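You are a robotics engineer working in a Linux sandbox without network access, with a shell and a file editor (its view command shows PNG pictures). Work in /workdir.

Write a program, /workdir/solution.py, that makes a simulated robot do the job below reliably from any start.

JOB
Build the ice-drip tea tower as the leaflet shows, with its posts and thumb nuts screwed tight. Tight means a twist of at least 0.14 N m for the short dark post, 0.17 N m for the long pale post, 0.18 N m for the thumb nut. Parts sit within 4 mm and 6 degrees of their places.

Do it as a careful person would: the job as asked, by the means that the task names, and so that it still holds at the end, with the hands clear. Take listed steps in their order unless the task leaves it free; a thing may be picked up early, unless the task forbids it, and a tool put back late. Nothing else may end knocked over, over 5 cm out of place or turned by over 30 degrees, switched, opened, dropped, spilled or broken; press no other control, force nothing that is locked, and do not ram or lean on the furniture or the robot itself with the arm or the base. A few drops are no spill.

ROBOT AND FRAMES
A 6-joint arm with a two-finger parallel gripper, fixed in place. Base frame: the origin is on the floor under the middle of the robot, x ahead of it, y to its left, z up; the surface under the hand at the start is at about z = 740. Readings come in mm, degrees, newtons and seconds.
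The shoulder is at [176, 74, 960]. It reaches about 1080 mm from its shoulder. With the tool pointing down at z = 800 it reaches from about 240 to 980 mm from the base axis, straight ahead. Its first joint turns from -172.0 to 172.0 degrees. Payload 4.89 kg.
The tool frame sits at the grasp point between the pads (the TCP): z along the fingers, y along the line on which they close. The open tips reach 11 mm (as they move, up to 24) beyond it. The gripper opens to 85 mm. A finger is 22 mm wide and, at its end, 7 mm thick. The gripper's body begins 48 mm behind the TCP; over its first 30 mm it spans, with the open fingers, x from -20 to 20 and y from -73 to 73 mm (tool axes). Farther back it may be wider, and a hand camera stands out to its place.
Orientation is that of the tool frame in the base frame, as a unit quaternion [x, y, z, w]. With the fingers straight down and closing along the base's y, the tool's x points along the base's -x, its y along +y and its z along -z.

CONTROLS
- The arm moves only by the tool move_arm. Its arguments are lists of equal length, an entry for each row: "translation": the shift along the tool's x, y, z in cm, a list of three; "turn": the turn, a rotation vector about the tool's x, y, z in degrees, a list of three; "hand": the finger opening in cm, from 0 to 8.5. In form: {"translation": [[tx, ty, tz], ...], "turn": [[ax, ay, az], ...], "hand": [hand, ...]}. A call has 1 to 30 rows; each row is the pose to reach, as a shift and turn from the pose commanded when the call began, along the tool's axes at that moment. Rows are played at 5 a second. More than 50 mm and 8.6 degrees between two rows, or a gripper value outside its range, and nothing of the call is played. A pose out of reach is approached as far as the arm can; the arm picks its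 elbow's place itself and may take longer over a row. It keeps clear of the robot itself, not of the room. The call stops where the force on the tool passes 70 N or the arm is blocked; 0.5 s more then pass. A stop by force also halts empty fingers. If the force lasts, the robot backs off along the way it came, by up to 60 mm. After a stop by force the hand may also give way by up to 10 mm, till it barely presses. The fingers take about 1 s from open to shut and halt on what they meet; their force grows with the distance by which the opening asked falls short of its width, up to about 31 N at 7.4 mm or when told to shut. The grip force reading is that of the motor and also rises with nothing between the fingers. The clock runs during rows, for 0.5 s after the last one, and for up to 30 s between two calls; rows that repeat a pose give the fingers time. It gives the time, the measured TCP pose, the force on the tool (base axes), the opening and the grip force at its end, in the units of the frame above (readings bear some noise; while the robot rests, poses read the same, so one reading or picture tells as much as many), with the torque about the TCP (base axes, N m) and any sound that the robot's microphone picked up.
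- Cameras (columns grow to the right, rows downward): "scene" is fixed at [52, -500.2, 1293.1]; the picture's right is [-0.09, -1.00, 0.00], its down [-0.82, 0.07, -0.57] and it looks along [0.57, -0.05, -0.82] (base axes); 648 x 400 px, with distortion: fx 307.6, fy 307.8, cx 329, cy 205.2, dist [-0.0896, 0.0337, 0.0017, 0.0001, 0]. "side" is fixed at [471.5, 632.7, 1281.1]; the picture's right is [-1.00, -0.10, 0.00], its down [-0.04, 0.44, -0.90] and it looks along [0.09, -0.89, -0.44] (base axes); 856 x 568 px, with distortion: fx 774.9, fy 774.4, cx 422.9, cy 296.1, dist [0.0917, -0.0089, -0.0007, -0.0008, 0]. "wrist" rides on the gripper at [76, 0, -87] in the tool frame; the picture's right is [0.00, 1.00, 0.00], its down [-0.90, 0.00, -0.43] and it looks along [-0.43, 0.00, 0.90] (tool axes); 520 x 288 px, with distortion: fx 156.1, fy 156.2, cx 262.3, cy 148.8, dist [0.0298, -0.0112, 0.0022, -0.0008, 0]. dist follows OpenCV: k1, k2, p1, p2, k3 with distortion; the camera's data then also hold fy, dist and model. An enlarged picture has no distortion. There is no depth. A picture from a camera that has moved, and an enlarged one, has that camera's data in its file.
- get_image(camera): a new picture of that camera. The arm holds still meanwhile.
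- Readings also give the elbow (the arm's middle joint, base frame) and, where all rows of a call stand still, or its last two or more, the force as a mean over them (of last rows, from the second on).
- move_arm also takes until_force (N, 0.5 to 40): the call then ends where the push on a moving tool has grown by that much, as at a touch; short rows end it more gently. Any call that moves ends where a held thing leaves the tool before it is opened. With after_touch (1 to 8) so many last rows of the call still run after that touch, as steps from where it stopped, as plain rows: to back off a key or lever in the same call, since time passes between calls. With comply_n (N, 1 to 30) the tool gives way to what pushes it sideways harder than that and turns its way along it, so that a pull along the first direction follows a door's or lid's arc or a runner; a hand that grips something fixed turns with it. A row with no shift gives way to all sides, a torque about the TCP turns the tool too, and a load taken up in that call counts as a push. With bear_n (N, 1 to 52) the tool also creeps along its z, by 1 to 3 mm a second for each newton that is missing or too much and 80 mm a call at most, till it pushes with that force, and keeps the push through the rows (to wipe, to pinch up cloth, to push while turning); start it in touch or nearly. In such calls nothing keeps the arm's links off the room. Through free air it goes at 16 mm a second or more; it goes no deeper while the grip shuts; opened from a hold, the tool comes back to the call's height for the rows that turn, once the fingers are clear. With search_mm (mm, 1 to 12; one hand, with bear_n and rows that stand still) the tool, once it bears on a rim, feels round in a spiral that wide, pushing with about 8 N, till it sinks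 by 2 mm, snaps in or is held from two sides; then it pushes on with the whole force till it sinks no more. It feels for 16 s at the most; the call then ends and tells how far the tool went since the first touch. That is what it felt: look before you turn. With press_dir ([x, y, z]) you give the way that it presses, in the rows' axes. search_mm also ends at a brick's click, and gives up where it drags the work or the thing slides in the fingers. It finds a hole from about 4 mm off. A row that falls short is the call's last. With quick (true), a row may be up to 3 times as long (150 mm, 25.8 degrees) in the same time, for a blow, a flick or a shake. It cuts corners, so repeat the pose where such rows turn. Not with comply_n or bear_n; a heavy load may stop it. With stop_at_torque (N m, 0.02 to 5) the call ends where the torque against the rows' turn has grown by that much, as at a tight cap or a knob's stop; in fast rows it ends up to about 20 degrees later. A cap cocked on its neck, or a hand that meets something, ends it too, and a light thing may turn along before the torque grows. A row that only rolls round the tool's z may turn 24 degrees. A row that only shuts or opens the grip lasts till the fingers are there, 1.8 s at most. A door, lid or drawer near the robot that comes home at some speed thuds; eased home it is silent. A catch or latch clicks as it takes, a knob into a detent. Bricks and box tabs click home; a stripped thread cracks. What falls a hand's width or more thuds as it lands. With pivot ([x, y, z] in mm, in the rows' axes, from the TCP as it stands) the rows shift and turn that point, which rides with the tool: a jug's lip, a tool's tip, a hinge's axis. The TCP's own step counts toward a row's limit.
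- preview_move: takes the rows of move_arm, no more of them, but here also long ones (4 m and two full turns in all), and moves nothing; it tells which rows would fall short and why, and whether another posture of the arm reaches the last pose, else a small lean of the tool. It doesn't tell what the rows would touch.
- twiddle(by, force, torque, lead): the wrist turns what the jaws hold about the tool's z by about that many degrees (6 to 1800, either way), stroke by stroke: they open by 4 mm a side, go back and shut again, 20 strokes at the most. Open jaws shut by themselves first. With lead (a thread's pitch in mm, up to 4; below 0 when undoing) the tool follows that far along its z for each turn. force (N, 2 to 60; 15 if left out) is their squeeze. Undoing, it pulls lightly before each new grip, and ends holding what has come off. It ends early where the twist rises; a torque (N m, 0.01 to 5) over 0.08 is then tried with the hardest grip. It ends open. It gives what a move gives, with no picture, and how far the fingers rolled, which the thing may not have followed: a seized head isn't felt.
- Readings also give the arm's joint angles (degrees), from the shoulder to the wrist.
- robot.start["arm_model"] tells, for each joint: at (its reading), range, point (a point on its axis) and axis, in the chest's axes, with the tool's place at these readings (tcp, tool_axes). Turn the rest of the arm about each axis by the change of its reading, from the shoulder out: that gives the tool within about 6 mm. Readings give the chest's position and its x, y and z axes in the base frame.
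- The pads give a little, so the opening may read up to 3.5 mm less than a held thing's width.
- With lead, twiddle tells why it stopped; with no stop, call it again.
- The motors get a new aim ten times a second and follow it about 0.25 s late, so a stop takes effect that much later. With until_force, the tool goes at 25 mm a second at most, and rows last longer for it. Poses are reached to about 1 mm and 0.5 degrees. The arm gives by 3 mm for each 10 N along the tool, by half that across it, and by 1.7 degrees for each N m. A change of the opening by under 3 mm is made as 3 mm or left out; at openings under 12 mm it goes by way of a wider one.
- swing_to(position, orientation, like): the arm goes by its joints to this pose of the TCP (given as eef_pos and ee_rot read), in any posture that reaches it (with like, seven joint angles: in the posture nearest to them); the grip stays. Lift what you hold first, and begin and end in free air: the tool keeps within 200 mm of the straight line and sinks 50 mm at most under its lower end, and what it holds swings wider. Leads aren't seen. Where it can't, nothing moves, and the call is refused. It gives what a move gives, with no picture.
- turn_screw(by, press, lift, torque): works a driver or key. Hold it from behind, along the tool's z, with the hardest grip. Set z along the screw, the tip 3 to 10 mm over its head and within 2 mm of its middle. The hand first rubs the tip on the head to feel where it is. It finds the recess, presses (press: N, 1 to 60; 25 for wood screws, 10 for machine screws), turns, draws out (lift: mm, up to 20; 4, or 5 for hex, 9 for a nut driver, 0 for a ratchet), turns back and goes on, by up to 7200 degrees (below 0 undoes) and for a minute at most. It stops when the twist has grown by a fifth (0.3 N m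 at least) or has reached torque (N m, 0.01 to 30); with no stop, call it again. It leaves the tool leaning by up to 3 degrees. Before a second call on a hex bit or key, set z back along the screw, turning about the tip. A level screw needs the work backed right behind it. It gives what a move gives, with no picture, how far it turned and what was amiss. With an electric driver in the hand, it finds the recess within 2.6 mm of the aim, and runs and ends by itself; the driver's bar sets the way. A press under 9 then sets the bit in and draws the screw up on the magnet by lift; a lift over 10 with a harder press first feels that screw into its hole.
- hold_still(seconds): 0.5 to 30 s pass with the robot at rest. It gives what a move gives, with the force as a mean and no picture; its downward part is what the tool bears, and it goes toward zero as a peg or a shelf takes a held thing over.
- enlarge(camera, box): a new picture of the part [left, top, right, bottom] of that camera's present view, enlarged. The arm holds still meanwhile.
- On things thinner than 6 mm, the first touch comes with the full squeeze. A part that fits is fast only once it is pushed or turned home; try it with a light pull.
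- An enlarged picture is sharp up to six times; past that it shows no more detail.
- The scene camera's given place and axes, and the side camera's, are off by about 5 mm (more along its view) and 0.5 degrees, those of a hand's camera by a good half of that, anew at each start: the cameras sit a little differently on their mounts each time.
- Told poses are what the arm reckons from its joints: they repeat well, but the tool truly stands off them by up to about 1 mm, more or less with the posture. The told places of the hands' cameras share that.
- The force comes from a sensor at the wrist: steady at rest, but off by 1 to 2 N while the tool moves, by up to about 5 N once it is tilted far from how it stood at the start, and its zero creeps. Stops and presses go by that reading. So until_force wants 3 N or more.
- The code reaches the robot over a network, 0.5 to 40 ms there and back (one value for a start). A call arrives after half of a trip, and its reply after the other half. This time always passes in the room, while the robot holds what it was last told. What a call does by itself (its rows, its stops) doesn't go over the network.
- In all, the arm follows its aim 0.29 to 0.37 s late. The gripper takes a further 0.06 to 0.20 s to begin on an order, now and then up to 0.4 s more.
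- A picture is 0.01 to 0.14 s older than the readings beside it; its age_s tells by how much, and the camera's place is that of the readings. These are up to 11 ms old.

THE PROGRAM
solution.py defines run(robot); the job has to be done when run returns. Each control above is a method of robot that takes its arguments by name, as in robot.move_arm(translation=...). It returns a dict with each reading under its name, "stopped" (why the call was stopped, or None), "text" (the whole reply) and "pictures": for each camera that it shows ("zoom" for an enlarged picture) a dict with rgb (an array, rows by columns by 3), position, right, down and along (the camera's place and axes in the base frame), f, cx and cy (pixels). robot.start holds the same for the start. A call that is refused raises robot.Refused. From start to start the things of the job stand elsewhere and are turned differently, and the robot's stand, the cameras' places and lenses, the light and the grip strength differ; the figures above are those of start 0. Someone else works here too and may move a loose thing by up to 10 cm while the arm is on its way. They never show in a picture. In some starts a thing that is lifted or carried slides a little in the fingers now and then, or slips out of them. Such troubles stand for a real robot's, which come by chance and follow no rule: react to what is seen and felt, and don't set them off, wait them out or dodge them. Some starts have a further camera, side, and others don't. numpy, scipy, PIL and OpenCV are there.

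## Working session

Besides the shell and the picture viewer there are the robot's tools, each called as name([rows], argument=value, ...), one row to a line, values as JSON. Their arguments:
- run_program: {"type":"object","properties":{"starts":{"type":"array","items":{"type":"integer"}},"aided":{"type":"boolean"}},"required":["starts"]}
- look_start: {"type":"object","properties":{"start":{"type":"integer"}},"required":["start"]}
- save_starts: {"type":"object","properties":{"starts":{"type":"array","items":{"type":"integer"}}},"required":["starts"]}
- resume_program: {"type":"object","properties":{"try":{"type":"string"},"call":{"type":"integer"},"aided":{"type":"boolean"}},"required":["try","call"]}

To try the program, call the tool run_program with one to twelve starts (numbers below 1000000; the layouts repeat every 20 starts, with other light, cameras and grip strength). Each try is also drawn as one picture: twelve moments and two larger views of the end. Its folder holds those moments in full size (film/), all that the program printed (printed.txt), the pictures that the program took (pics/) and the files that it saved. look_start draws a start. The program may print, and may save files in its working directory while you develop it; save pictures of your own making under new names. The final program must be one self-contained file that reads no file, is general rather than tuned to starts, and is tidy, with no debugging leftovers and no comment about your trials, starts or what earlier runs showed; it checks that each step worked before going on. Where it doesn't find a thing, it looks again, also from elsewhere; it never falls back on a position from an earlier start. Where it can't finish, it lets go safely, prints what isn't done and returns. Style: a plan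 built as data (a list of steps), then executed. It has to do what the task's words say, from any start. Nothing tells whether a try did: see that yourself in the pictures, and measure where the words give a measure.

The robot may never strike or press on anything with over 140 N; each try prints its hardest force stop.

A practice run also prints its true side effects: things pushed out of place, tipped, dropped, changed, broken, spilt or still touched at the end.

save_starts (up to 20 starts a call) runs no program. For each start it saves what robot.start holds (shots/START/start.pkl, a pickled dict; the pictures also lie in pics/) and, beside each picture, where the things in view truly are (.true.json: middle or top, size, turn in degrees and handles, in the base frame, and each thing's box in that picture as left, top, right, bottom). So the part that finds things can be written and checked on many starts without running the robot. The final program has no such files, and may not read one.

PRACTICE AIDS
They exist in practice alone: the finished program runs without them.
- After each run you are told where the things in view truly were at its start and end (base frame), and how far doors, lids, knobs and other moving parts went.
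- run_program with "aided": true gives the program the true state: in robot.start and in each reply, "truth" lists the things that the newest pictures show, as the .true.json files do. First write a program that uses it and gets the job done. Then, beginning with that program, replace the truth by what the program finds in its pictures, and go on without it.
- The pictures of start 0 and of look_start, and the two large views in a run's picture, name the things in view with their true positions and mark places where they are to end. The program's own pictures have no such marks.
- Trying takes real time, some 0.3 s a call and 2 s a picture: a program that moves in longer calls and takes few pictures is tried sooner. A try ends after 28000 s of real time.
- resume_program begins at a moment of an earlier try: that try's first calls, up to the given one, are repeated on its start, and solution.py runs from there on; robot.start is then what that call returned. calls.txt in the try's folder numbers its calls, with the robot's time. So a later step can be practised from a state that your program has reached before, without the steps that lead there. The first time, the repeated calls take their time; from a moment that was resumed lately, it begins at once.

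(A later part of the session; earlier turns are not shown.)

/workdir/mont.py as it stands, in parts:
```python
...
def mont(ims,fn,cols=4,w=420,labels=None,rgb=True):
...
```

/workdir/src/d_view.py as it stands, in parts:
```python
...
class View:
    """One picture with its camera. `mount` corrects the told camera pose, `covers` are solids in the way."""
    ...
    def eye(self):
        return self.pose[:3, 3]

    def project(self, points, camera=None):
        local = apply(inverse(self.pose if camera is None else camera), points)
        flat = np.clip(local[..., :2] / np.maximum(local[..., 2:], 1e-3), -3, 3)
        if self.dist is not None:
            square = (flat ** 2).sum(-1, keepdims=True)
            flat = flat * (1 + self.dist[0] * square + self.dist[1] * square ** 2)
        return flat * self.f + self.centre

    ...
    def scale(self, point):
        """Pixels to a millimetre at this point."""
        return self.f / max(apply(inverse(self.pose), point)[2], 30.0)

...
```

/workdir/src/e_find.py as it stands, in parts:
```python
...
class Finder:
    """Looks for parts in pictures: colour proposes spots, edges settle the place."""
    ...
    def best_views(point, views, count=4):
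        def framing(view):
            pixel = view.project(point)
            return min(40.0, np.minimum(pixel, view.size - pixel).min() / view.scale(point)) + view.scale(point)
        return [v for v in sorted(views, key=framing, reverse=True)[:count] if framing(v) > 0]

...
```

```bash
cd /workdir; cat src/c_shapes.py src/d_view.py
```

```text
# ----------------------------------------------------------------------------
# Shapes: stacks of prisms and cylinders, with the edges that a camera can see
# ----------------------------------------------------------------------------

def polygon(radius, corners, phase=0.0):
    return np.array([radius * heading(phase + 360.0 * i / corners)[:2] for i in range(corners)])


def rectangle(length, width):
    return np.array([[1, 1], [-1, 1], [-1, -1], [1, -1]]) * [length / 2, width / 2]


def prism_planes(corners, bottom, top):
    """Rows (a, b, c, d) with a x + b y + c z + d <= 0 inside the prism."""
    sides = np.roll(corners, -1, 0) - corners
    normals = unit(np.c_[sides[:, 1], -sides[:, 0]])
    walls = np.c_[normals, np.zeros(len(corners)), -(normals * corners).sum(1)]
    return np.vstack([walls, [0, 0, 1, -top], [0, 0, -1, bottom]])


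def hidden(points, eye, solids, slack=0.6):
    """Which points lie behind or inside one of the convex solids, seen from the eye."""
    result = np.zeros(len(points), bool)
    for planes in solids:
        here = points @ planes[:, :3].T + planes[:, 3] + slack
        there = planes[:, :3] @ eye + planes[:, 3] + slack
        crossing = here / np.where(np.abs(here - there) < 1e-9, 1e-9, here - there)
        enter = np.where(here > 0, np.where(there > 0, 2.0, crossing), 0.0).max(1)
        leave = np.where((here <= 0) & (there > 0), crossing, 1.0).min(1)
        result |= enter < leave
    return result


class Shape:
    """A thing's form. The origin is the middle of its foot, and z runs up its axis."""

    def __init__(self, spacing=3.0):
        self.spacing = spacing
        self.samples = np.zeros((0, 4, 3))      # point, tangent, and the two adjoining faces' normals
        self.skin = np.zeros((0, 2, 3))         # point and normal
        self.cylinders, self.solids = [], []
        self.corners = np.zeros((0, 3))
        self.height = self.radius = 0.0

    def add_edge(self, points, tangents, first, second):
        self.samples = np.vstack([self.samples, np.stack(np.broadcast_arrays(points, tangents, first, second), 1)])

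    def add_skin(self, points, normals):
        self.skin = np.vstack([self.skin, np.stack(np.broadcast_arrays(points, normals), 1)])

    def along(self, a, b):
        count = max(2, int(np.linalg.norm(b - a) / self.spacing))
        return a + (b - a) * ((np.arange(count) + 0.5) / count)[:, None]

    def around(self, radius):
        count = max(8, int(2 * np.pi * radius / self.spacing))
        return np.c_[polygon(1.0, count), np.zeros(count)]

    def circle(self, radius, z, face=None, wall=True, x=0.0):
        """A circular edge, seen where its flat face or its outer wall faces the camera."""
        out = self.around(radius)
        first = out if face is None else face * Z
        self.add_edge(out * radius + [x, 0, z], np.cross(Z, out), first, out if wall else first)
        return self

    def hole(self, radius, z, face=1, x=0.0):
        return self.circle(radius, z, face, False, x)

    def add_solid(self, corners, bottom, top):
        self.solids.append(prism_planes(corners, bottom, top))
        self.corners = np.vstack([self.corners] + [np.c_[corners, np.full(len(corners), z)] for z in (bottom, top)])
        self.height = max(self.height, top)
        self.radius = max(self.radius, np.linalg.norm(corners, axis=1).max())

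    def cylinder(self, radius, bottom, top, ends=(-1, 1), x=0.0, skin=True):
        self.add_solid(polygon(radius, 16) + [x, 0], bottom, top)
        self.cylinders.append((radius, self.along(np.array([x, 0, bottom]), np.array([x, 0, top]))))
        for face in ends:
            self.circle(radius, top if face > 0 else bottom, face, x=x)
        if skin:
            out = self.around(radius)[::3]
            for z in np.linspace(bottom, top, 2 + int(np.ceil((top - bottom) / 14)))[1:-1]:
                self.add_skin(out * radius + [x, 0, z], out)
        return self

    def face(self, radius, z, side=1):
        """Points on a flat ring that show the thing's colour."""
        self.add_skin(self.around(radius)[::2] * radius + Z * z, side * Z)
        return self

    def prism(self, corners, bottom, top, skin=True):
        self.add_solid(corners, bottom, top)
        normals = self.solids[-1][:len(corners), :3]
        points = np.c_[corners, np.zeros(len(corners))]
        for i, (a, b) in enumerate(zip(points, np.roll(points, -1, 0))):
            self.add_edge(self.along(a, b) + Z * top, unit(b - a), normals[i], Z)
            self.add_edge(self.along(a, b) + Z * bottom, unit(b - a), normals[i], -Z)
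            self.add_edge(self.along(a + Z * bottom, a + Z * top), Z, normals[i], normals[i - 1])
            if skin:
                self.add_skin(self.along((a + b) / 2 + Z * bottom, (a + b) / 2 + Z * top)[1::3], normals[i])
        return self

    def board(self, length, width, bottom, top):
        self.prism(rectangle(length, width), bottom, top, skin=False)
        spots = np.array([[x * length, y * width, 0] for x in np.linspace(-0.45, 0.45, 10) for y in (-0.38, 0.38)])
        self.add_skin(spots + Z * top, Z)
        self.add_skin(spots + Z * bottom, -Z)
        return self

    def edges(self, place, eye, covers=()):
        """Points and tangents of the edges seen from the eye when the thing is at this place."""
        local = apply(inverse(place), eye)
        point, tangent, first, second = self.samples.transpose(1, 0, 2)
        rays = unit(local - point)
        facing = np.maximum((rays * first).sum(1), (rays * second).sum(1)) > 0.08
        points, tangents = [point[facing]], [tangent[facing]]
        for radius, axis in self.cylinders:
            out = (local - axis[0]) * [1, 1, 0]
            distance = np.linalg.norm(out)
            if distance > radius * 1.05:
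                slant = radius / distance
                for side in (-1, 1):
                    outline = slant * out + side * np.sqrt(1 - slant ** 2) * np.cross(Z, out)
                    points.append(axis + radius * outline / distance)
                    tangents.append(np.broadcast_to(Z, axis.shape))
        points, tangents = np.vstack(points), np.vstack(tangents)
        seen = ~hidden(points, local, self.solids)
        points, tangents = apply(place, points[seen]), tangents[seen] @ place[:3, :3].T
        seen = ~hidden(points, eye, covers, -1.0)
        return points[seen], tangents[seen]

    def surface(self, place, eye, covers=()):
        """Points of the thing's surface seen from the eye."""
        local = apply(inverse(place), eye)
        point, normal = self.skin.transpose(1, 0, 2)
        point = point[(unit(local - point) * normal).sum(1) > 0.3]
        point = apply(place, point[~hidden(point, local, self.solids)])
        return point[~hidden(point, eye, covers, -1.0)]

    def placed(self, place):
        return [planes @ inverse(place) for planes in self.solids]


STUD = 74.0         # the studs' distance from the tower's axis
BASE_TOP = 22.0


def post_shape(length):
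    shape = Shape().prism(polygon(14.43, 6, 30), 0, length).cylinder(4, length, length + 21.5, (1,), skin=False)
    return shape.face(9, length).hole(4.5, 0, -1)


def glass_shape(bottom, top, marks):
    shape = Shape().cylinder(28, bottom, top).hole(25.2, top).face(12, top)
    for z in marks:
        shape.circle(28.2, z)
    return shape


def nut_shape():
    shape = Shape(2.0).cylinder(14.3, 0, 13.5, (-1,)).cylinder(12.3, 16.9, 17, (1,), skin=False)
    return shape.face(8, 17).face(9, 0, -1).hole(4.5, 0, -1)


SHAPES = {
    'base': Shape(5.0).board(204, 116, 0, BASE_TOP).hole(29.2, BASE_TOP)
    .cylinder(4, BASE_TOP, 33, (), STUD, False).hole(3.1, 34, x=STUD)
    .cylinder(4, BASE_TOP, 33, (), -STUD, False).hole(3.1, 34, x=-STUD),
    'shelf': Shape(4.0).board(192, 54, 0, 10).hole(15.3, 10).hole(4.8, 10, x=STUD).hole(4.8, 10, x=-STUD),
    'rack': Shape(5.0).board(220, 60, 0, 36),
    'dark post': post_shape(76),
    'pale post': post_shape(92),
    'beaker': glass_shape(0, 66, (17.5, 36, 54.5)),
    'ice funnel': glass_shape(26, 92, (45, 63, 81)).cylinder(7.5, 0, 26, (), skin=False),
    'leaf funnel': Shape().cylinder(24, 26, 72).hole(21.3, 72).cylinder(7.5, 0, 26, (), skin=False),
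    'ring': Shape().cylinder(21, 9, 18).cylinder(14.5, 0, 9, (), skin=False).hole(10.5, 18).face(16, 18)
    .face(18, 9, -1).hole(8.3, 0, -1).hole(12.5, 0, -1),
    'basket': Shape().cylinder(24.3, 28, 36).cylinder(20.2, 0, 28, ()).hole(19, 36).face(21.7, 36),
    'plate': Shape().cylinder(22, 7, 16).cylinder(17.5, 0, 7, (), skin=False).hole(18, 16).face(20, 16).face(16, 16)
    .face(12, 0, -1).hole(16, 0, -1),
    'lid': Shape().cylinder(28, 8, 17).cylinder(24.3, 0, 8, (), skin=False).hole(7, 17).face(20, 17)
    .face(15, 0, -1).hole(22.5, 0, -1),
    'nut': nut_shape(),
    'needle': Shape(2.0).cylinder(10, 84, 101.5).cylinder(3, 0, 84, (), skin=False).face(5, 101.5),
}


# ----------------------------------------------------------------------------
# Pictures, and fitting shapes to their edges
# ----------------------------------------------------------------------------

class View:
    """One picture with its camera. `mount` corrects the told camera pose, `covers` are solids in the way."""

    def __init__(self, picture, mount, covers=()):
        axes = Rotation.from_matrix(np.column_stack([picture[k] for k in ('right', 'down', 'along')]))
        self.told = pose(picture['position'], axes.as_matrix())
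        self.mount, self.covers = mount, list(covers)
        self.f, self.centre = picture['f'], np.array([picture['cx'], picture['cy']])
        self.dist = picture.get('dist')
        self.rgb = cv2.GaussianBlur(picture['rgb'].astype(np.float32), (0, 0), 0.8)
        self.size = np.array(self.rgb.shape[1::-1])
        self.fields = {}

    @property
    def pose(self):
        return self.told @ self.mount

    @property
    def eye(self):
        return self.pose[:3, 3]

    def project(self, points, camera=None):
        local = apply(inverse(self.pose if camera is None else camera), points)
        flat = np.clip(local[..., :2] / np.maximum(local[..., 2:], 1e-3), -3, 3)
        if self.dist is not None:
            square = (flat ** 2).sum(-1, keepdims=True)
            flat = flat * (1 + self.dist[0] * square + self.dist[1] * square ** 2)
        return flat * self.f + self.centre

    def inside(self, pixels, margin=2.0):
        return np.all((pixels >= margin) & (pixels <= self.size - 1 - margin), -1)

    def scale(self, point):
        """Pixels to a millimetre at this point."""
        return self.f / max(apply(inverse(self.pose), point)[2], 30.0)

    @staticmethod
    def sample(image, pixels):
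        pixels = np.ascontiguousarray(pixels, np.float32)
        return cv2.remap(image, pixels, None, cv2.INTER_LINEAR, borderMode=cv2.BORDER_REPLICATE)

    def outline(self, shape, place, covers=()):
        """The shape's visible edge points, their pixels and the edges' normals in the picture."""
        points, tangents = shape.edges(place, self.eye, self.covers + list(covers))
        pixels = self.project(points)
        along = self.project(points + tangents * 0.1) - pixels + 1e-9
        return points, pixels, unit(along[:, ::-1] * [1, -1])

    def field(self, blur):
        """Edge strength and doubled edge direction, as a vector of length up to one per pixel."""
        blur = 2 ** (round(2 * np.log2(max(blur, 0.5))) / 2)
        if blur not in self.fields:
            logs = np.log(self.rgb + 14)
            dx, dy = (cv2.Sobel(logs, -1, i, 1 - i, scale=1 / 8) for i in (1, 0))
            vector = np.dstack([(dx * dx - dy * dy).mean(2), (2 * dx * dy).mean(2)])
            vector /= (dx * dx + dy * dy).mean(2, keepdims=True) + 0.02 ** 2
            self.fields[blur] = cv2.GaussianBlur(vector, (0, 0), blur) * np.hypot(1, blur / 1.6)
        return self.fields[blur]

    def match(self, pixels, normals, reach):
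        """How far along each normal the likeliest edge lies, and how clear it is (0 to 1)."""
        steps = np.arange(-np.ceil(reach) - 1.5, np.ceil(reach) + 1.6, 0.5)
        side = normals[:, ::-1] * [1, -1]
        line = pixels[:, None] + steps[:, None] * normals[:, None]
        profile = sum(self.sample(self.rgb, line + s * side[:, None]) for s in (-1.2, 0, 1.2)) / 3
        slope = np.linalg.norm(profile[:, 2:] - profile[:, :-2], axis=2)
        contrast = slope[:, 1:-1] / (np.linalg.norm(profile[:, 2:-2], axis=2) + 24)
        before, middle, after = slope[:, :-2], slope[:, 1:-1], slope[:, 2:]
        clear = np.where((middle >= before) & (middle > after), contrast ** 2 / (contrast ** 2 + 0.02 ** 2), 0)
        offsets = steps[2:-2] + 0.25 * (after - before) / np.maximum(2 * middle - before - after, 1e-6)
        best = (clear * np.exp(-0.7 * (steps[2:-2] / reach) ** 2)).argmax(1)
        rows = np.arange(len(pixels))
        return np.clip(offsets[rows, best], -reach - 1, reach + 1), clear[rows, best]


def nudged(place, frame, change):
    """The place after a small shift and turn, both given in the axes of `frame` and about its origin."""
    return frame @ pose(change[:3], turn(change[3:])) @ inverse(frame) @ place


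def edge_pairs(view, shape, place, reach, covers=()):
    """Model points, the pixels of the edges found near them, the normals there, and weights."""
    points, pixels, normals = view.outline(shape, place, covers)
    keep = view.inside(pixels, 3)
    points, pixels, normals = points[keep], pixels[keep], normals[keep]
    if len(points) < 4:
        return None
    offsets, clear = view.match(pixels, normals, max(1.5, reach * view.scale(points.mean(0))))
    return points, pixels + offsets[:, None] * normals, normals, clear


def misfit(view, pairs, move=None, camera=None):
    points, found, normals, _ = pairs
    return ((view.project(points if move is None else apply(move, points), camera) - found) * normals).sum(1)


def robust_step(residuals, weights, count, slack, spread, pull=None):
    """The change of `count` numbers that best lowers the residuals, outliers aside."""
    start = residuals(np.zeros(count))
    slopes = np.column_stack([(residuals(0.05 * e) - start) / 0.05 for e in np.eye(count)])
    change, pull = np.zeros(count), np.zeros(count) if pull is None else pull
    stiffness = 1 / np.asarray(slack, float) ** 2
    for width in (2 * spread, spread, spread):
        trust = weights / (1 + ((start + slopes @ change) / width) ** 2) ** 2
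        change = np.linalg.solve(slopes.T @ (trust[:, None] * slopes) + np.diag(stiffness),
                                 -slopes.T @ (trust * start) - stiffness * pull)
    return change


def refine(shape, place, views, slack, frame=None, covers=(), reaches=(3.0, 2.0, 1.2, 0.8, 0.6)):
    """Fits the place to the pictures. `slack` tells how freely it may shift and turn in `frame` (0: not at all)."""
    free = np.flatnonzero(slack)
    frame = pose(apply(place, Z * shape.height / 2)) if frame is None else frame
    total = np.zeros(len(free))

    def spread_out(change):
        full = np.zeros(6)
        full[free] = change
        return full

    for reach in reaches:
        found = [(v, edge_pairs(v, shape, place, reach, covers)) for v in views]
        found = [(v, pairs) for v, pairs in found if pairs is not None]
        if not found:
            break

        def residuals(change):
            move = nudged(np.eye(4), frame, spread_out(change))
            return np.concatenate([misfit(v, pairs, move) for v, pairs in found])

        width = max(0.8, 0.6 * reach * max(v.scale(place[:3, 3]) for v, _ in found))
        change = robust_step(residuals, np.concatenate([pairs[3] for _, pairs in found]), len(free),
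                             np.asarray(slack)[free], width, total)
        total += change
        place = nudged(place, frame, spread_out(change))
    return place


def support(shape, place, views, covers=()):
    """The share of the shape's visible edges that the pictures bear out, and how many points that rests on."""
    hits = []
    for view in views:
        points, pixels, normals = view.outline(shape, place, covers)
        keep = view.inside(pixels, 3)
        if keep.sum() >= 4:
            width = max(1.2, 0.5 * view.scale(place[:3, 3]))
            offsets, clear = view.match(pixels[keep], normals[keep], width)
            doubled = np.c_[normals[:, 0] ** 2 - normals[:, 1] ** 2, 2 * normals[:, 0] * normals[:, 1]][keep]
            vector = view.sample(view.field(0.5), (pixels[keep] + offsets[:, None] * normals[keep])[None])[0]
            aligned = np.clip((unit(vector + 1e-9) * doubled).sum(1), 0, 1) ** 2
            hits.append(clear * aligned * np.exp(-0.5 * (offsets / width) ** 2))
    hits = np.concatenate(hits) if hits else np.zeros(0)
    return (float(hits.mean()) if len(hits) else 0.0), len(hits)


def calibrate(mount, things, views, reaches=(5, 4, 3, 2, 1.5, 1, 0.7, 0.7)):
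    """Corrects the hand camera's mount in place, with the (shape, place) pairs of things on the table.

    Returns the things' corrected places.
    """
    places = [place for _, place in things]
    for reach in reaches:
        found = [(i, v, edge_pairs(v, things[i][0], places[i], reach)) for i in range(len(things)) for v in views]
        found = [item for item in found if item[2] is not None]

        def moves(change):
            return [nudged(np.eye(4), pose(p[:3, 3]), [c[0], c[1], 0, 0, 0, c[2]])
                    for p, c in zip(places, change[6:].reshape(-1, 3))]

        def residuals(change):
            camera, move = mount @ pose(change[:3], turn(change[3:6])), moves(change)
            return np.concatenate([misfit(v, pairs, move[i], v.told @ camera) for i, v, pairs in found])

        count = 6 + 3 * len(things)
        pull = np.r_[mount[:3, 3], turn_vector(mount), np.zeros(count - 6)]
        change = robust_step(residuals, np.concatenate([pairs[3] for _, _, pairs in found]), count,
                             np.r_[[1.5] * 3, [0.2] * 3, [5.0] * (count - 6)], max(0.9, reach * 0.8), pull)
        places = [move @ place for move, place in zip(moves(change), places)]
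        mount[:] = mount @ pose(change[:3], turn(change[3:6]))
    return places
```

```bash
cd /workdir; cat src/e_find.py; cat dev.py t5.py tt.py exp_collect.py mont.py
```

```text
# ----------------------------------------------------------------------------
# Finding things
# ----------------------------------------------------------------------------

CELL = 4.0
GRID = np.stack([*np.meshgrid(np.arange(-1100, 1400, CELL), np.arange(-1300, 1300, CELL), indexing='ij')], -1)
GRID = np.dstack([GRID, np.full(GRID.shape[:2], TABLE)])


def chroma(rgb):
    logs = np.log(rgb + 6.0)
    return np.stack([logs[..., 0] - logs[..., 1], logs[..., 2] - logs[..., 1]], -1)


def commonest_chroma(rgb):
    """The chroma that most of the fairly bright and fairly grey pixels share."""
    values = chroma(rgb[rgb[..., 1] > 45])
    counts, *sides = np.histogram2d(*values.T, bins=(40, 50), range=[[-0.2, 0.2], [-0.3, 0.2]])
    peak = np.unravel_index(ndimage.gaussian_filter(counts, 1.5).argmax(), counts.shape)
    rough = np.array([side[i] + 0.005 for side, i in zip(sides, peak)])
    return np.median(values[np.linalg.norm(values - rough, axis=1) < 0.06], axis=0)


def largest_patch(mask):
    labels, count = ndimage.label(mask)
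    return labels == 1 + np.bincount(labels.ravel(), minlength=2)[1:].argmax()


def table_cells(views, grey):
    """The cells of the grid in which the pictures show the table's bare top."""
    votes = np.zeros(GRID.shape[:2])
    for view in views:
        pixels = view.project(GRID)
        rgb = view.sample(view.rgb, pixels)
        bare = (np.linalg.norm(chroma(rgb) - grey, axis=-1) < 0.09) & (rgb[..., 1] > 35)
        votes += view.inside(pixels) * np.where(bare, 1, -0.6)
    return largest_patch(ndimage.binary_opening(votes > 0, iterations=5))


def table_sector(cells, origin):
    """The bearings between which these cells of the table lie within the arm's reach."""
    places = GRID[cells] - origin
    places = places[np.abs(np.hypot(places[:, 0], places[:, 1]) - 680) < 280]
    if len(places) < 200:
        return None
    return np.percentile(np.degrees(np.arctan2(places[:, 1], places[:, 0])), [0.5, 99.5])


def ramp(values, zero, one):
    return np.clip((values - zero) / (one - zero), 0, 1)


# How well a pixel suits a colour, from its red and blue (both against the table's) and its brightness.
COLOURS = {
    'red': lambda r, b, light: ramp(r, 0.45, 0.7) * ramp(b + 0.6 * r, -0.05, 0.15),
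    'blue': lambda r, b, light: ramp(b, 0.07, 0.2),
    'glass': lambda r, b, light: ramp(r, -0.025, -0.07) * ramp(b, 0.2, 0.1),
    'brown': lambda r, b, light: ramp(r, 0.12, 0.24) * ramp(b + 1.5 * r, -0.08, 0.05) * ramp(b + 0.45 * r, 0.2, 0.05),
    'pale': lambda r, b, light: ramp(r, 0.07, 0.13) * ramp(b + 1.2 * r, 0.05, -0.03) * ramp(b, -0.9, -0.65),
    'brass': lambda r, b, light: ramp(b + 2.2 * np.maximum(r, 0), -0.03, -0.2) * ramp(b, -0.15, -0.3),
    'grey': lambda r, b, light: ramp(np.abs(r - 0.05), 0.13, 0.08) * ramp(np.abs(b + 0.05), 0.2, 0.12),
    'slate': lambda r, b, light: ramp(np.abs(r - 0.04), 0.14, 0.08) * ramp(np.abs(b), 0.2, 0.12) * ramp(light, 1.1, 0.5),
    'black': lambda r, b, light: ramp(light, 0.55, 0.3) * ramp(r, 0.45, 0.3),
}


class Kind:
    """What the parts of one name share: colour, number, the turn after which they look the same, ways to rest."""

    def __init__(self, name, colour, count, symmetry, tilts, rare_tilts=()):
        self.name, self.colour, self.count, self.symmetry = name, colour, count, symmetry
        self.tilts, self.rare_tilts = tilts, rare_tilts
        self.shape = SHAPES[name]


KINDS = {kind.name: kind for kind in (
    Kind('base', 'slate', 1, 180, (0,)),
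    Kind('shelf', 'brown', 2, 180, (0,)),
    Kind('rack', 'pale', 1, 180, (0,)),
    Kind('ring', 'red', 2, 0, (0,), (180,)),
    Kind('plate', 'blue', 1, 0, (0,), (180,)),
    Kind('dark post', 'brown', 2, 60, (90,), (0,)),
    Kind('lid', 'brown', 1, 0, (0,), (180,)),
    Kind('pale post', 'pale', 2, 60, (0,), (90,)),
    Kind('nut', 'brass', 2, 0, (0,), (180, 90)),
    Kind('beaker', 'glass', 1, 0, (0,), (90, 180)),
    Kind('ice funnel', 'glass', 1, 0, (0, 90), (51, 180)),
    Kind('basket', 'grey', 1, 0, (0,), (82, 180)),
    Kind('leaf funnel', 'grey', 1, 0, (0, 90, 57), (180,)),
    Kind('needle', 'black', 1, 0, (0,), (85,)),
)}
RAISED = {'shelf': 12.0, 'needle': 5.0}     # by the slats and by the rack's floor


class Thing:
    def __init__(self, kind, place, score=1.0):
        self.kind, self.name, self.shape = kind, kind.name, kind.shape
        self.place, self.score = place, score

    @property
    def middle(self):
        return apply(self.place, Z * self.shape.height / 2)

    @property
    def tilt(self):
        return angle_between(self.place[:3, 2], Z)

    @property
    def solids(self):
        return self.shape.placed(self.place)


def clearance(points, solids):
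    """How far each point lies outside the nearest of the convex solids (a little less near corners)."""
    result = np.full(points.shape[:-1], np.inf)
    for planes in solids:
        result = np.minimum(result, (points @ planes[:, :3].T + planes[:, 3]).max(-1))
    return result


def resting(kind, spot, yaw, tilt, floor=TABLE):
    """The place of a part that rests on the floor with its middle over the spot."""
    rotation = turn(Z * yaw) @ turn(Y * tilt)
    middle = rotation[:, 2] * kind.shape.height / 2
    lowest = (kind.shape.corners @ rotation[2]).min()
    return pose([spot[0] - middle[0], spot[1] - middle[1], floor - lowest], rotation)


class Finder:
    """Looks for parts in pictures: colour proposes spots, edges settle the place."""

    def __init__(self, grey, table):
        self.grey = grey
        self.cells = table
        self.box = ndimage.find_objects(table.astype(int))[0]

    def tint(self, view, colour):
        if colour not in view.fields:
            red, blue = np.moveaxis(chroma(view.rgb) - self.grey, -1, 0)
            bare = view.rgb[..., 1][np.hypot(red, blue) < 0.05]
            light = view.rgb[..., 1] / (np.percentile(bare, 65) if len(bare) > 500 else 100.0)
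            view.fields[colour] = COLOURS[colour](red, blue, light).astype(np.float32)
        return view.fields[colour]

    def spots(self, kind, height, views, others, area=None):
        """Spots that are worth a closer search, the likeliest first."""
        places = GRID[self.box] + Z * height
        total, seen = np.zeros((2, *places.shape[:2]), np.float32)
        for view in views:
            pixels = view.project(places)
            values = self.tint(view, kind.colour)
            if kind.colour == 'grey':
                values = values * np.linalg.norm(view.field(0.5), axis=2) ** 2
            inside = view.inside(pixels) & (view.sample(self.tint(view, 'black'), pixels) < 2)
            total += view.sample(values, pixels) * inside
            seen += inside
        free = self.cells[self.box].copy()
        for other in others:
            near = np.linalg.norm(places - other.middle, axis=-1) < 160
            if not (kind.name == 'needle' and other.name == 'rack'):
                free[near] &= clearance(places[near] * [1, 1, 0] + Z * other.middle[2], other.solids) > 7
        if area is not None:
            free &= np.linalg.norm((places - area[0])[..., :2], axis=-1) < area[1]
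        size = min(kind.shape.radius, 50.0) * 0.6 / CELL
        likely = ndimage.gaussian_filter(total / (seen + 0.3) * free, size)
        peaks = (likely == ndimage.maximum_filter(likely, int(3 * size) | 1)) & free & (likely > 0.04)
        return places[peaks][np.argsort(-likely[peaks])]

    @staticmethod
    def best_views(point, views, count=4):
        def framing(view):
            pixel = view.project(point)
            return min(40.0, np.minimum(pixel, view.size - pixel).min() / view.scale(point)) + view.scale(point)
        return [v for v in sorted(views, key=framing, reverse=True)[:count] if framing(v) > 0]

    def sweep(self, kind, place, views, radius, step, covers=()):
        """The best level shift of the place within the radius, and its merit."""
        line = np.arange(-radius, radius + 0.1, step)
        shifts = np.array([[x, y, 0] for x in line for y in line if x * x + y * y <= 1.2 * radius ** 2])
        edge, edges, tint, tints = np.zeros((4, len(shifts)))
        for view in views:
            points, _, normals = view.outline(kind.shape, place, covers)
            if len(points) > 3:
                some = slice(None, None, 1 + len(points) // 90)
                doubled = np.c_[normals[:, 0] ** 2 - normals[:, 1] ** 2, 2 * normals[:, 0] * normals[:, 1]][some]
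                pixels = view.project(points[some] + shifts[:, None])
                field = view.field(0.45 * step * view.scale(place[:3, 3]))
                edge += ((view.sample(field, pixels) * doubled).sum(2) * view.inside(pixels)).sum(1)
                edges += view.inside(pixels).sum(1)
            points = kind.shape.surface(place, view.eye, view.covers + list(covers))
            if len(points):
                pixels = view.project(points + shifts[:, None])
                tint += (view.sample(self.tint(view, kind.colour), pixels) * view.inside(pixels)).sum(1)
                tints += view.inside(pixels).sum(1)
        merit = edge / (edges + 15) + 0.4 * tint / (tints + 3)
        return shifted(place, shifts[merit.argmax()]), merit.max()

    def judge(self, kind, place, views, covers=()):
        """From 0 to 1: how well edges and colour bear out a part at this place."""
        share, count = support(kind.shape, place, views, covers)
        tints = [np.zeros(0)]
        for view in views:
            pixels = view.project(kind.shape.surface(place, view.eye, view.covers + list(covers)))
            if view.inside(pixels).any():
                tints.append(view.sample(self.tint(view, kind.colour), pixels[view.inside(pixels)][None])[0])
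        tints = np.concatenate(tints)
        colour = (tints.sum() + 0.5) / (len(tints) + 1)
        return share * count / (count + 6) * float(ramp(colour, 0.05, 0.5))

    def settle(self, kind, place, views, others):
        """A part refined from a place that is right to a few millimetres, still resting as it does."""
        covers = [s for other in others if flat_distance(other.middle, place[:3, 3]) < 190 for s in other.solids]
        round_ = kind.symmetry == 0 and abs(place[2, 2]) > 0.99
        slack = [8, 8, 0, 0, 0, 0 if round_ else 8]
        place = refine(kind.shape, place, views, slack, covers=covers)
        return Thing(kind, place, self.judge(kind, place, views, covers))

    def search(self, kind, spot, tilt, floor, views, others):
        """The part that best explains the pictures near the spot, with this tilt."""
        long = kind.shape.radius > 60
        period = kind.symmetry if tilt % 180 == 0 else 360
        yaws = np.arange(0, max(period, 1), 6 if long else 12)
        radius = 40 if long else 24
        views = self.best_views(resting(kind, spot, 0, tilt, floor)[:3, 3] * Z + [*spot[:2], 20], views)
        tried = [self.sweep(kind, resting(kind, spot, yaw, tilt, floor), views[:3], radius, 5 if long else 4)
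                 for yaw in yaws]
        tried.sort(key=lambda item: -item[1])
        found = [self.settle(kind, self.sweep(kind, place, views, 4, 2)[0], views, others) for place, _ in tried[:3]]
        return max(found, key=lambda thing: thing.score)

    def candidates(self, kind, tilts, views, others, area=None, floor=None, limit=5):
        found = []
        for tilt in tilts:
            level = TABLE + RAISED.get(kind.name, 0) * (tilt == 0) if floor is None else floor
            place = resting(kind, (0, 0), 0, tilt, level)
            height = np.percentile(apply(place, kind.shape.skin[:, 0])[:, 2], 70) - TABLE
            for spot in self.spots(kind, height, views, others, area)[:limit]:
                if not any(t.score > 0.6 and flat_distance(t.middle, spot) < 25 for t in found):
                    found.append(self.search(kind, spot, tilt, level, views, others))
        return sorted(found, key=lambda thing: -thing.score)


def overlap(a, b):
    """Whether two things cannot both be where they are thought to be."""
    if {a.name, b.name} == {'needle', 'rack'}:
        return False
    return any(clearance(apply(p.place, np.vstack([p.shape.skin[:, 0], Z * p.shape.height / 2])), q.solids).min() < -3
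               for p, q in ((a, b), (b, a)))
import pickle,glob,sys,time,json,os
from mont import mont
for f in sorted(glob.glob('/workdir/src/[a-y]_*.py')): exec(compile(open(f).read(),f,'exec'))
np.set_printoptions(precision=2,suppress=True,linewidth=170)
NAMES={'tower base':'base','glass beaker':'beaker','tower shelf':'shelf','seat ring':'ring','leaf funnel':'leaf funnel','leaf basket':'basket','drip plate':'plate','ice funnel':'ice funnel','funnel lid':'lid','valve needle':'needle','short dark post':'dark post','long pale post':'pale post','thumb nut':'nut'}
def draw(view,items,zoom=1,crop=None):
    im=(255*np.clip(view.rgb/255*1.3,0,1)).astype(np.uint8)
    im=cv2.resize(im,None,fx=zoom,fy=zoom,interpolation=cv2.INTER_CUBIC)
    for sh,T in items:
        p,uv,n=view.outline(sh,T)
        for q in uv[view.inside(uv,0)]:
            q=(q+0.5)*zoom-0.5
            cv2.circle(im,(int(q[0]*16),int(q[1]*16)),10,(0,255,0),-1,cv2.LINE_AA,4)
    if crop:
        c=(view.project(crop[0])+0.5)*zoom;r=crop[1]*view.scale(crop[0])*zoom
        im=cv2.getRectSubPix(im,(int(2*r),int(2*r)),tuple(map(float,c)))
    return im
def tpose(t):
    n=NAMES[t['name']]
    return n,pose([*t['centre'][:2],t['foot_top_z'][0]],turn(Z*t['yaw']))
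from dev import *
for f in sys.argv[1:]:
    d=pickle.load(open(f,'rb'));mount=np.eye(4)
    views=[View(x['pic'],mount) for x in d['shots']]
    sv=[v for v,x in zip(views,d['shots']) if x['tag']=='survey']
    t0=time.time()
    g=commonest_chroma(np.vstack([v.rgb for v in sv]))
    cells=table_cells(sv,g)
    hull=cv2.convexHull(np.argwhere(cells)[:,::-1].astype(np.int32));table=cv2.fillConvexPoly(np.zeros(cells.shape,np.uint8),hull,1)>0
    F=Finder(g,table);things=[]
    for n,k in KINDS.items():
        t1=time.time()
        c=F.candidates(k,k.tilts,sv if n=='base' else views,things)
        if n=='base':
            c[0].place=calibrate(mount,[(k.shape,c[0].place)],views)[0]
        got=[]
        for t in c:
            if len(got)<k.count and not any(overlap(t,o) for o in things+got): got.append(t)
        rest=[t for t in c if not any(overlap(t,o) for o in got)]
        things+=got
        tr=[t for t in d['truth'] if NAMES[t['name']]==n]
        err=[round(min(flat_distance(t['centre'],o.middle) for o in got),1) for t in tr] if got else None
        print(n.ljust(12),[(round(t.score,2),round(t.tilt)) for t in got],'next',[(round(t.score,2),round(t.tilt)) for t in rest[:2]],'err',err,round(time.time()-t1,1))
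    print(f,time.time()-t0)
    mont([draw(v,[(t.shape,t.place) for t in things],2) for v in views[6:12]],'v/a.png',cols=2,w=850)
import json,sys
def truth(i):
    out=[]
    for c in ('scene','side','wrist'):
        try: d=json.load(open(f'shots/{i}/pics/000_{c}.true.json'))
        except: continue
        for t in d['things']:
            if not any(o['name']==t['name'] and o['centre']==t['centre'] for o in out): out.append(t)
    return out
if __name__=='__main__':
    import collections
    by=collections.defaultdict(list)
    for i in range(20):
        for t in truth(i): by[t['name']].append((i,t))
    for n,l in by.items():
        print(n,len(l),set(tuple(t['size']) for i,t in l), set(tuple(t['foot_top_z']) for i,t in l), set(k for i,t in l for k in t))
        if n in ('tower base','leaf funnel','ice funnel','valve needle','short dark post'):
            print('   ',' | '.join(f"{i}:{t['centre'][0]:.0f},{t['centre'][1]:.0f} y{t['yaw']:.0f} t{t['tilt']}" for i,t in l))
        else: print('   tilts',[t['tilt'] for i,t in l])

import pickle
def run(robot):
    arm=Arm(robot); log=open('log.txt','w'); out=[]
    def shot(tag,box):
        r=robot.enlarge(camera='wrist',box=box)
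        out.append(dict(tag=tag,pic=r['pictures']['zoom'],reply={k:v for k,v in arm.reply.items() if k not in('pictures','truth')},aim=arm.aim.copy()))
    def go(T):
        assert arm.kin.solve(T) is not None,T
        s=arm.follow(arm.arc(arm.aim,T)+[T]); print(s,(inverse(T)@arm.tool)[:3,3].round(2),turn_vector(inverse(T)@arm.tool).round(2),(arm.kin.solve(T)-arm.joints).round(1),file=log)
    t=arm.aim.copy();t[2,3]=1080;arm.move(t,85)
    lo,hi=table_sector(View(robot.start['pictures']['scene'],np.eye(4)),arm.kin.origin)
    if abs(bearing(t[:3,3]-arm.kin.origin)-hi)<abs(bearing(t[:3,3]-arm.kin.origin)-lo): lo,hi=hi,lo
    for r,lean,azs in ((580,0,np.linspace(lo,hi,6)),(760,14,np.linspace(hi,lo,9)[1:-1])):
        for az in azs:
            go(pose(np.array([60,0,1070.])+heading(az)*r,hand_axes(az,lean)));shot('survey',[110,0,414,168])
    b=[t for t in robot.start['truth'] if t['name']=='tower base'][0]
    c=np.array([*b['centre'][:2],762.]);az=bearing(c-[60,0,0])
    for dy,h,back in ((-120,170,0),(-30,150,30),(60,170,0),(140,170,-20)):
        T=pose(c+Z*h+heading(az+dy)*back,hand_axes(az+dy))
        if arm.kin.solve(T) is None: continue
        go(T);shot('base',[132,24,392,168])
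    pickle.dump(dict(shots=out,truth=robot.start['truth'],start={k:v for k,v in robot.start.items()}),open('data.pkl','wb'))
import cv2,numpy as np
def mont(ims,fn,cols=4,w=420,labels=None,rgb=True):
    out=[]
    h=int(w*ims[0].shape[0]/ims[0].shape[1])
    for k,im in enumerate(ims):
        im=cv2.resize(im,(w,h),interpolation=cv2.INTER_AREA)
        if im.ndim==2: im=cv2.cvtColor(im,cv2.COLOR_GRAY2BGR)
        elif rgb: im=np.ascontiguousarray(im[:,:,::-1])
        if labels: cv2.putText(im,str(labels[k]),(3,14),0,0.45,(0,255,255),1,cv2.LINE_AA)
        out.append(im)
    while len(out)%cols: out.append(out[0]*0)
    cv2.imwrite(fn,np.vstack([np.hstack(out[i:i+cols]) for i in range(0,len(out),cols)]))
```

View /workdir/start0/pics/000_side.png

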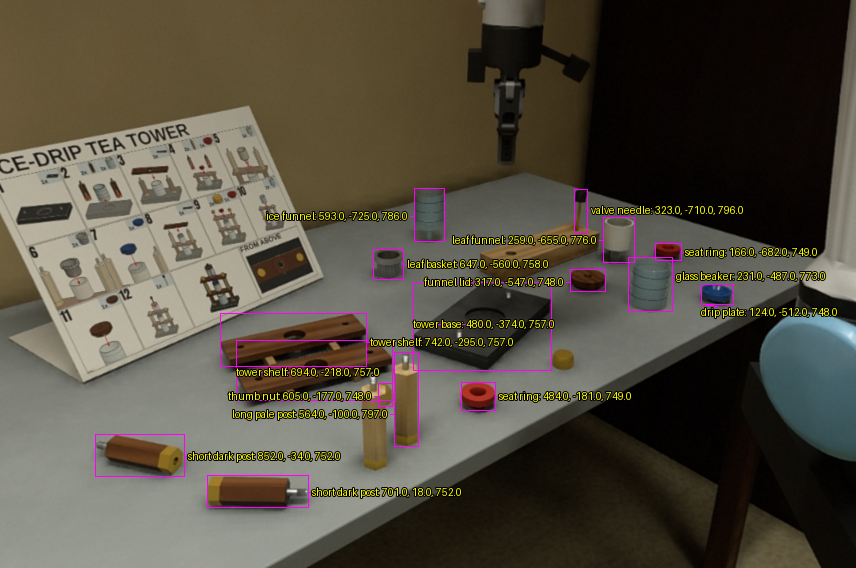

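```bash
cd /workdir; cat meas.py; ls v runs | head -100; python3 -c "
import json;d=json.load(open('shots/0/pics/000_side.true.json'));
for t in d['things']:print(t)
print({k:v for k,v in d.items() if k!='things'})"
```

```text
import cv2,numpy as np,pickle
def projz(c,P):
    d=P-c['position']
    z=d@c['along']
    return np.stack([c['f']*(d@c['right'])/z+c['cx'],c['f']*(d@c['down'])/z+c['cy']],-1)
def warp(c,o,a,b,ra,rb,s=6,grid=10,gain=1.6):
    A=np.arange(ra[0],ra[1],1/s);B=np.arange(rb[1],rb[0],-1/s)
    P=np.array(o)+A[None,:,None]*np.array(a)+B[:,None,None]*np.array(b)
    uv=projz(c,P).astype(np.float32)
    im=cv2.remap(c['rgb'],uv[...,0],uv[...,1],cv2.INTER_CUBIC)
    im=(255*np.clip(im/255*gain,0,1)**0.8).astype(np.uint8)
    ov=im.copy()
    for x in range(int(np.ceil(ra[0]/grid))*grid,int(ra[1]),grid):
        u=int((x-ra[0])*s);cv2.line(ov,(u,0),(u,im.shape[0]),(255,255,0),1);cv2.putText(im,str(x),(u+2,im.shape[0]-4),0,0.4,(255,255,0),1)
    for y in range(int(np.ceil(rb[0]/grid))*grid,int(rb[1]),grid):
        v=int((rb[1]-y)*s);cv2.line(ov,(0,v),(im.shape[1],v),(255,255,0),1);cv2.putText(im,str(y),(2,v-2),0,0.4,(255,255,0),1)
    return cv2.addWeighted(im,0.7,ov,0.3,0)
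def side(c,t,**k):
    o=np.array([*t['centre'][:2],740.]);d=o-c['position'];d[2]=0;d/=np.linalg.norm(d)
    return warp(c,o,[d[1],-d[0],0],[0,0,1],**k)
runs:
002_start0
003_start0
003_start15
003_start17
004_start0
005_start0
005_start12
005_start15
005_start6
006_start21
006_start23
006_start25
006_start26
006_start28
006_start30
006_start31
006_start32
006_start35
006_start36
006_start37
006_start39

v:
a.png
b.png
sc0.png
sc12.png
sc18.png
sc6.png
st.pkl
{'name': 'tower base', 'centre': [480.0, -374.0, 757.0], 'size': [204.0, 116.0, 34.0], 'yaw': 63.0, 'tilt': 0, 'foot_top_z': [740.0, 774.0], 'box': [413, 282, 551, 370]}
{'name': 'glass beaker', 'centre': [231.0, -487.0, 773.0], 'size': [56.0, 56.0, 66.0], 'yaw': -45.0, 'tilt': 0, 'foot_top_z': [740.0, 806.0], 'box': [628, 257, 672, 311]}
{'name': 'tower shelf', 'centre': [694.0, -218.0, 757.0], 'size': [192.0, 54.0, 10.0], 'yaw': -148.0, 'tilt': 0, 'foot_top_z': [752.0, 762.0], 'box': [236, 340, 392, 400]}
{'name': 'seat ring', 'centre': [484.0, -181.0, 749.0], 'size': [42.0, 42.0, 18.0], 'yaw': -31.0, 'tilt': 0, 'foot_top_z': [740.0, 758.0], 'box': [461, 382, 495, 410]}
{'name': 'tower shelf', 'centre': [742.0, -295.0, 757.0], 'size': [192.0, 54.0, 10.0], 'yaw': -148.0, 'tilt': 0, 'foot_top_z': [752.0, 762.0], 'box': [220, 313, 366, 366]}
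{'name': 'seat ring', 'centre': [166.0, -682.0, 749.0], 'size': [42.0, 42.0, 18.0], 'yaw': -154.0, 'tilt': 0, 'foot_top_z': [740.0, 758.0], 'box': [655, 243, 681, 260]}
{'name': 'leaf funnel', 'centre': [259.0, -655.0, 776.0], 'size': [48.0, 48.0, 72.0], 'yaw': -16.0, 'tilt': 0, 'foot_top_z': [740.0, 812.0], 'box': [603, 217, 634, 262]}
{'name': 'leaf basket', 'centre': [647.0, -560.0, 758.0], 'size': [49.0, 49.0, 36.0], 'yaw': -21.0, 'tilt': 0, 'foot_top_z': [740.0, 776.0], 'box': [373, 249, 403, 279]}
{'name': 'drip plate', 'centre': [124.0, -512.0, 748.0], 'size': [44.0, 44.0, 16.0], 'yaw': 129.0, 'tilt': 0, 'foot_top_z': [740.0, 756.0], 'box': [701, 284, 733, 304]}
{'name': 'ice funnel', 'centre': [593.0, -725.0, 786.0], 'size': [56.0, 56.0, 92.0], 'yaw': -69.0, 'tilt': 0, 'foot_top_z': [740.0, 832.0], 'box': [414, 188, 444, 241]}
{'name': 'funnel lid', 'centre': [317.0, -547.0, 748.0], 'size': [56.0, 56.0, 17.0], 'yaw': -14.0, 'tilt': 0, 'foot_top_z': [740.0, 757.0], 'box': [570, 269, 605, 291]}
{'name': 'valve needle', 'centre': [323.0, -710.0, 796.0], 'size': [20.0, 20.0, 102.0], 'yaw': -135.0, 'tilt': 2, 'foot_top_z': [745.0, 847.0], 'box': [574, 189, 587, 232]}
{'name': 'short dark post', 'centre': [852.0, -34.0, 752.0], 'size': [25.0, 29.0, 98.0], 'yaw': -13.0, 'tilt': 90, 'foot_top_z': [740.0, 765.0], 'box': [95, 434, 184, 476]}
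{'name': 'long pale post', 'centre': [564.0, -100.0, 797.0], 'size': [25.0, 29.0, 114.0], 'yaw': -108.0, 'tilt': 0, 'foot_top_z': [740.0, 854.0], 'box': [394, 352, 418, 446]}
{'name': 'thumb nut', 'centre': [605.0, -177.0, 748.0], 'size': [29.0, 29.0, 17.0], 'yaw': 138.0, 'tilt': 0, 'foot_top_z': [740.0, 757.0], 'box': [378, 383, 392, 406]}
{'name': 'short dark post', 'centre': [701.0, 18.0, 752.0], 'size': [25.0, 29.0, 98.0], 'yaw': -177.0, 'tilt': 90, 'foot_top_z': [740.0, 765.0], 'box': [207, 475, 308, 507]}
{'time_s': 0.0}
```

```bash
cd /workdir; cat > t6.py <<'E'
from dev import *
ims=[]
for f in sys.argv[1:]:
    d=pickle.load(open(f,'rb'));mount=np.eye(4)
    views=[View(x['pic'],mount) for x in d['shots']]
    nd=[t for t in d['truth'] if t['name']=='valve needle'][0]
    c=np.array([*nd['centre'][:2],760.])
    vs=Finder.best_views(c,views,3)
    for v in vs:
        im=(255*np.clip(v.rgb/255*1.4,0,1)).astype(np.uint8)
        p=v.project(c);r=260*v.scale(c)
        ims.append(cv2.getRectSubPix(im,(int(2*r),int(1.2*r)),tuple(map(float,p))))
    print(nd)
mont(ims,'v/a.png',cols=3,w=560)
E
python3 t6.py runs/006_start{21,23,30}/data.pkl
```

```text
{'name': 'valve needle', 'centre': [263.0, -819.0, 796.0], 'size': [20.0, 20.0, 102.0], 'yaw': -136.0, 'tilt': 2, 'foot_top_z': [745.0, 847.0]}
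{'name': 'valve needle', 'centre': [287.0, -604.0, 796.0], 'size': [20.0, 20.0, 102.0], 'yaw': -135.0, 'tilt': 2, 'foot_top_z': [745.0, 847.0]}
{'name': 'valve needle', 'centre': [314.0, -606.0, 796.0], 'size': [20.0, 20.0, 102.0], 'yaw': -114.0, 'tilt': 2, 'foot_top_z': [745.0, 847.0]}
```

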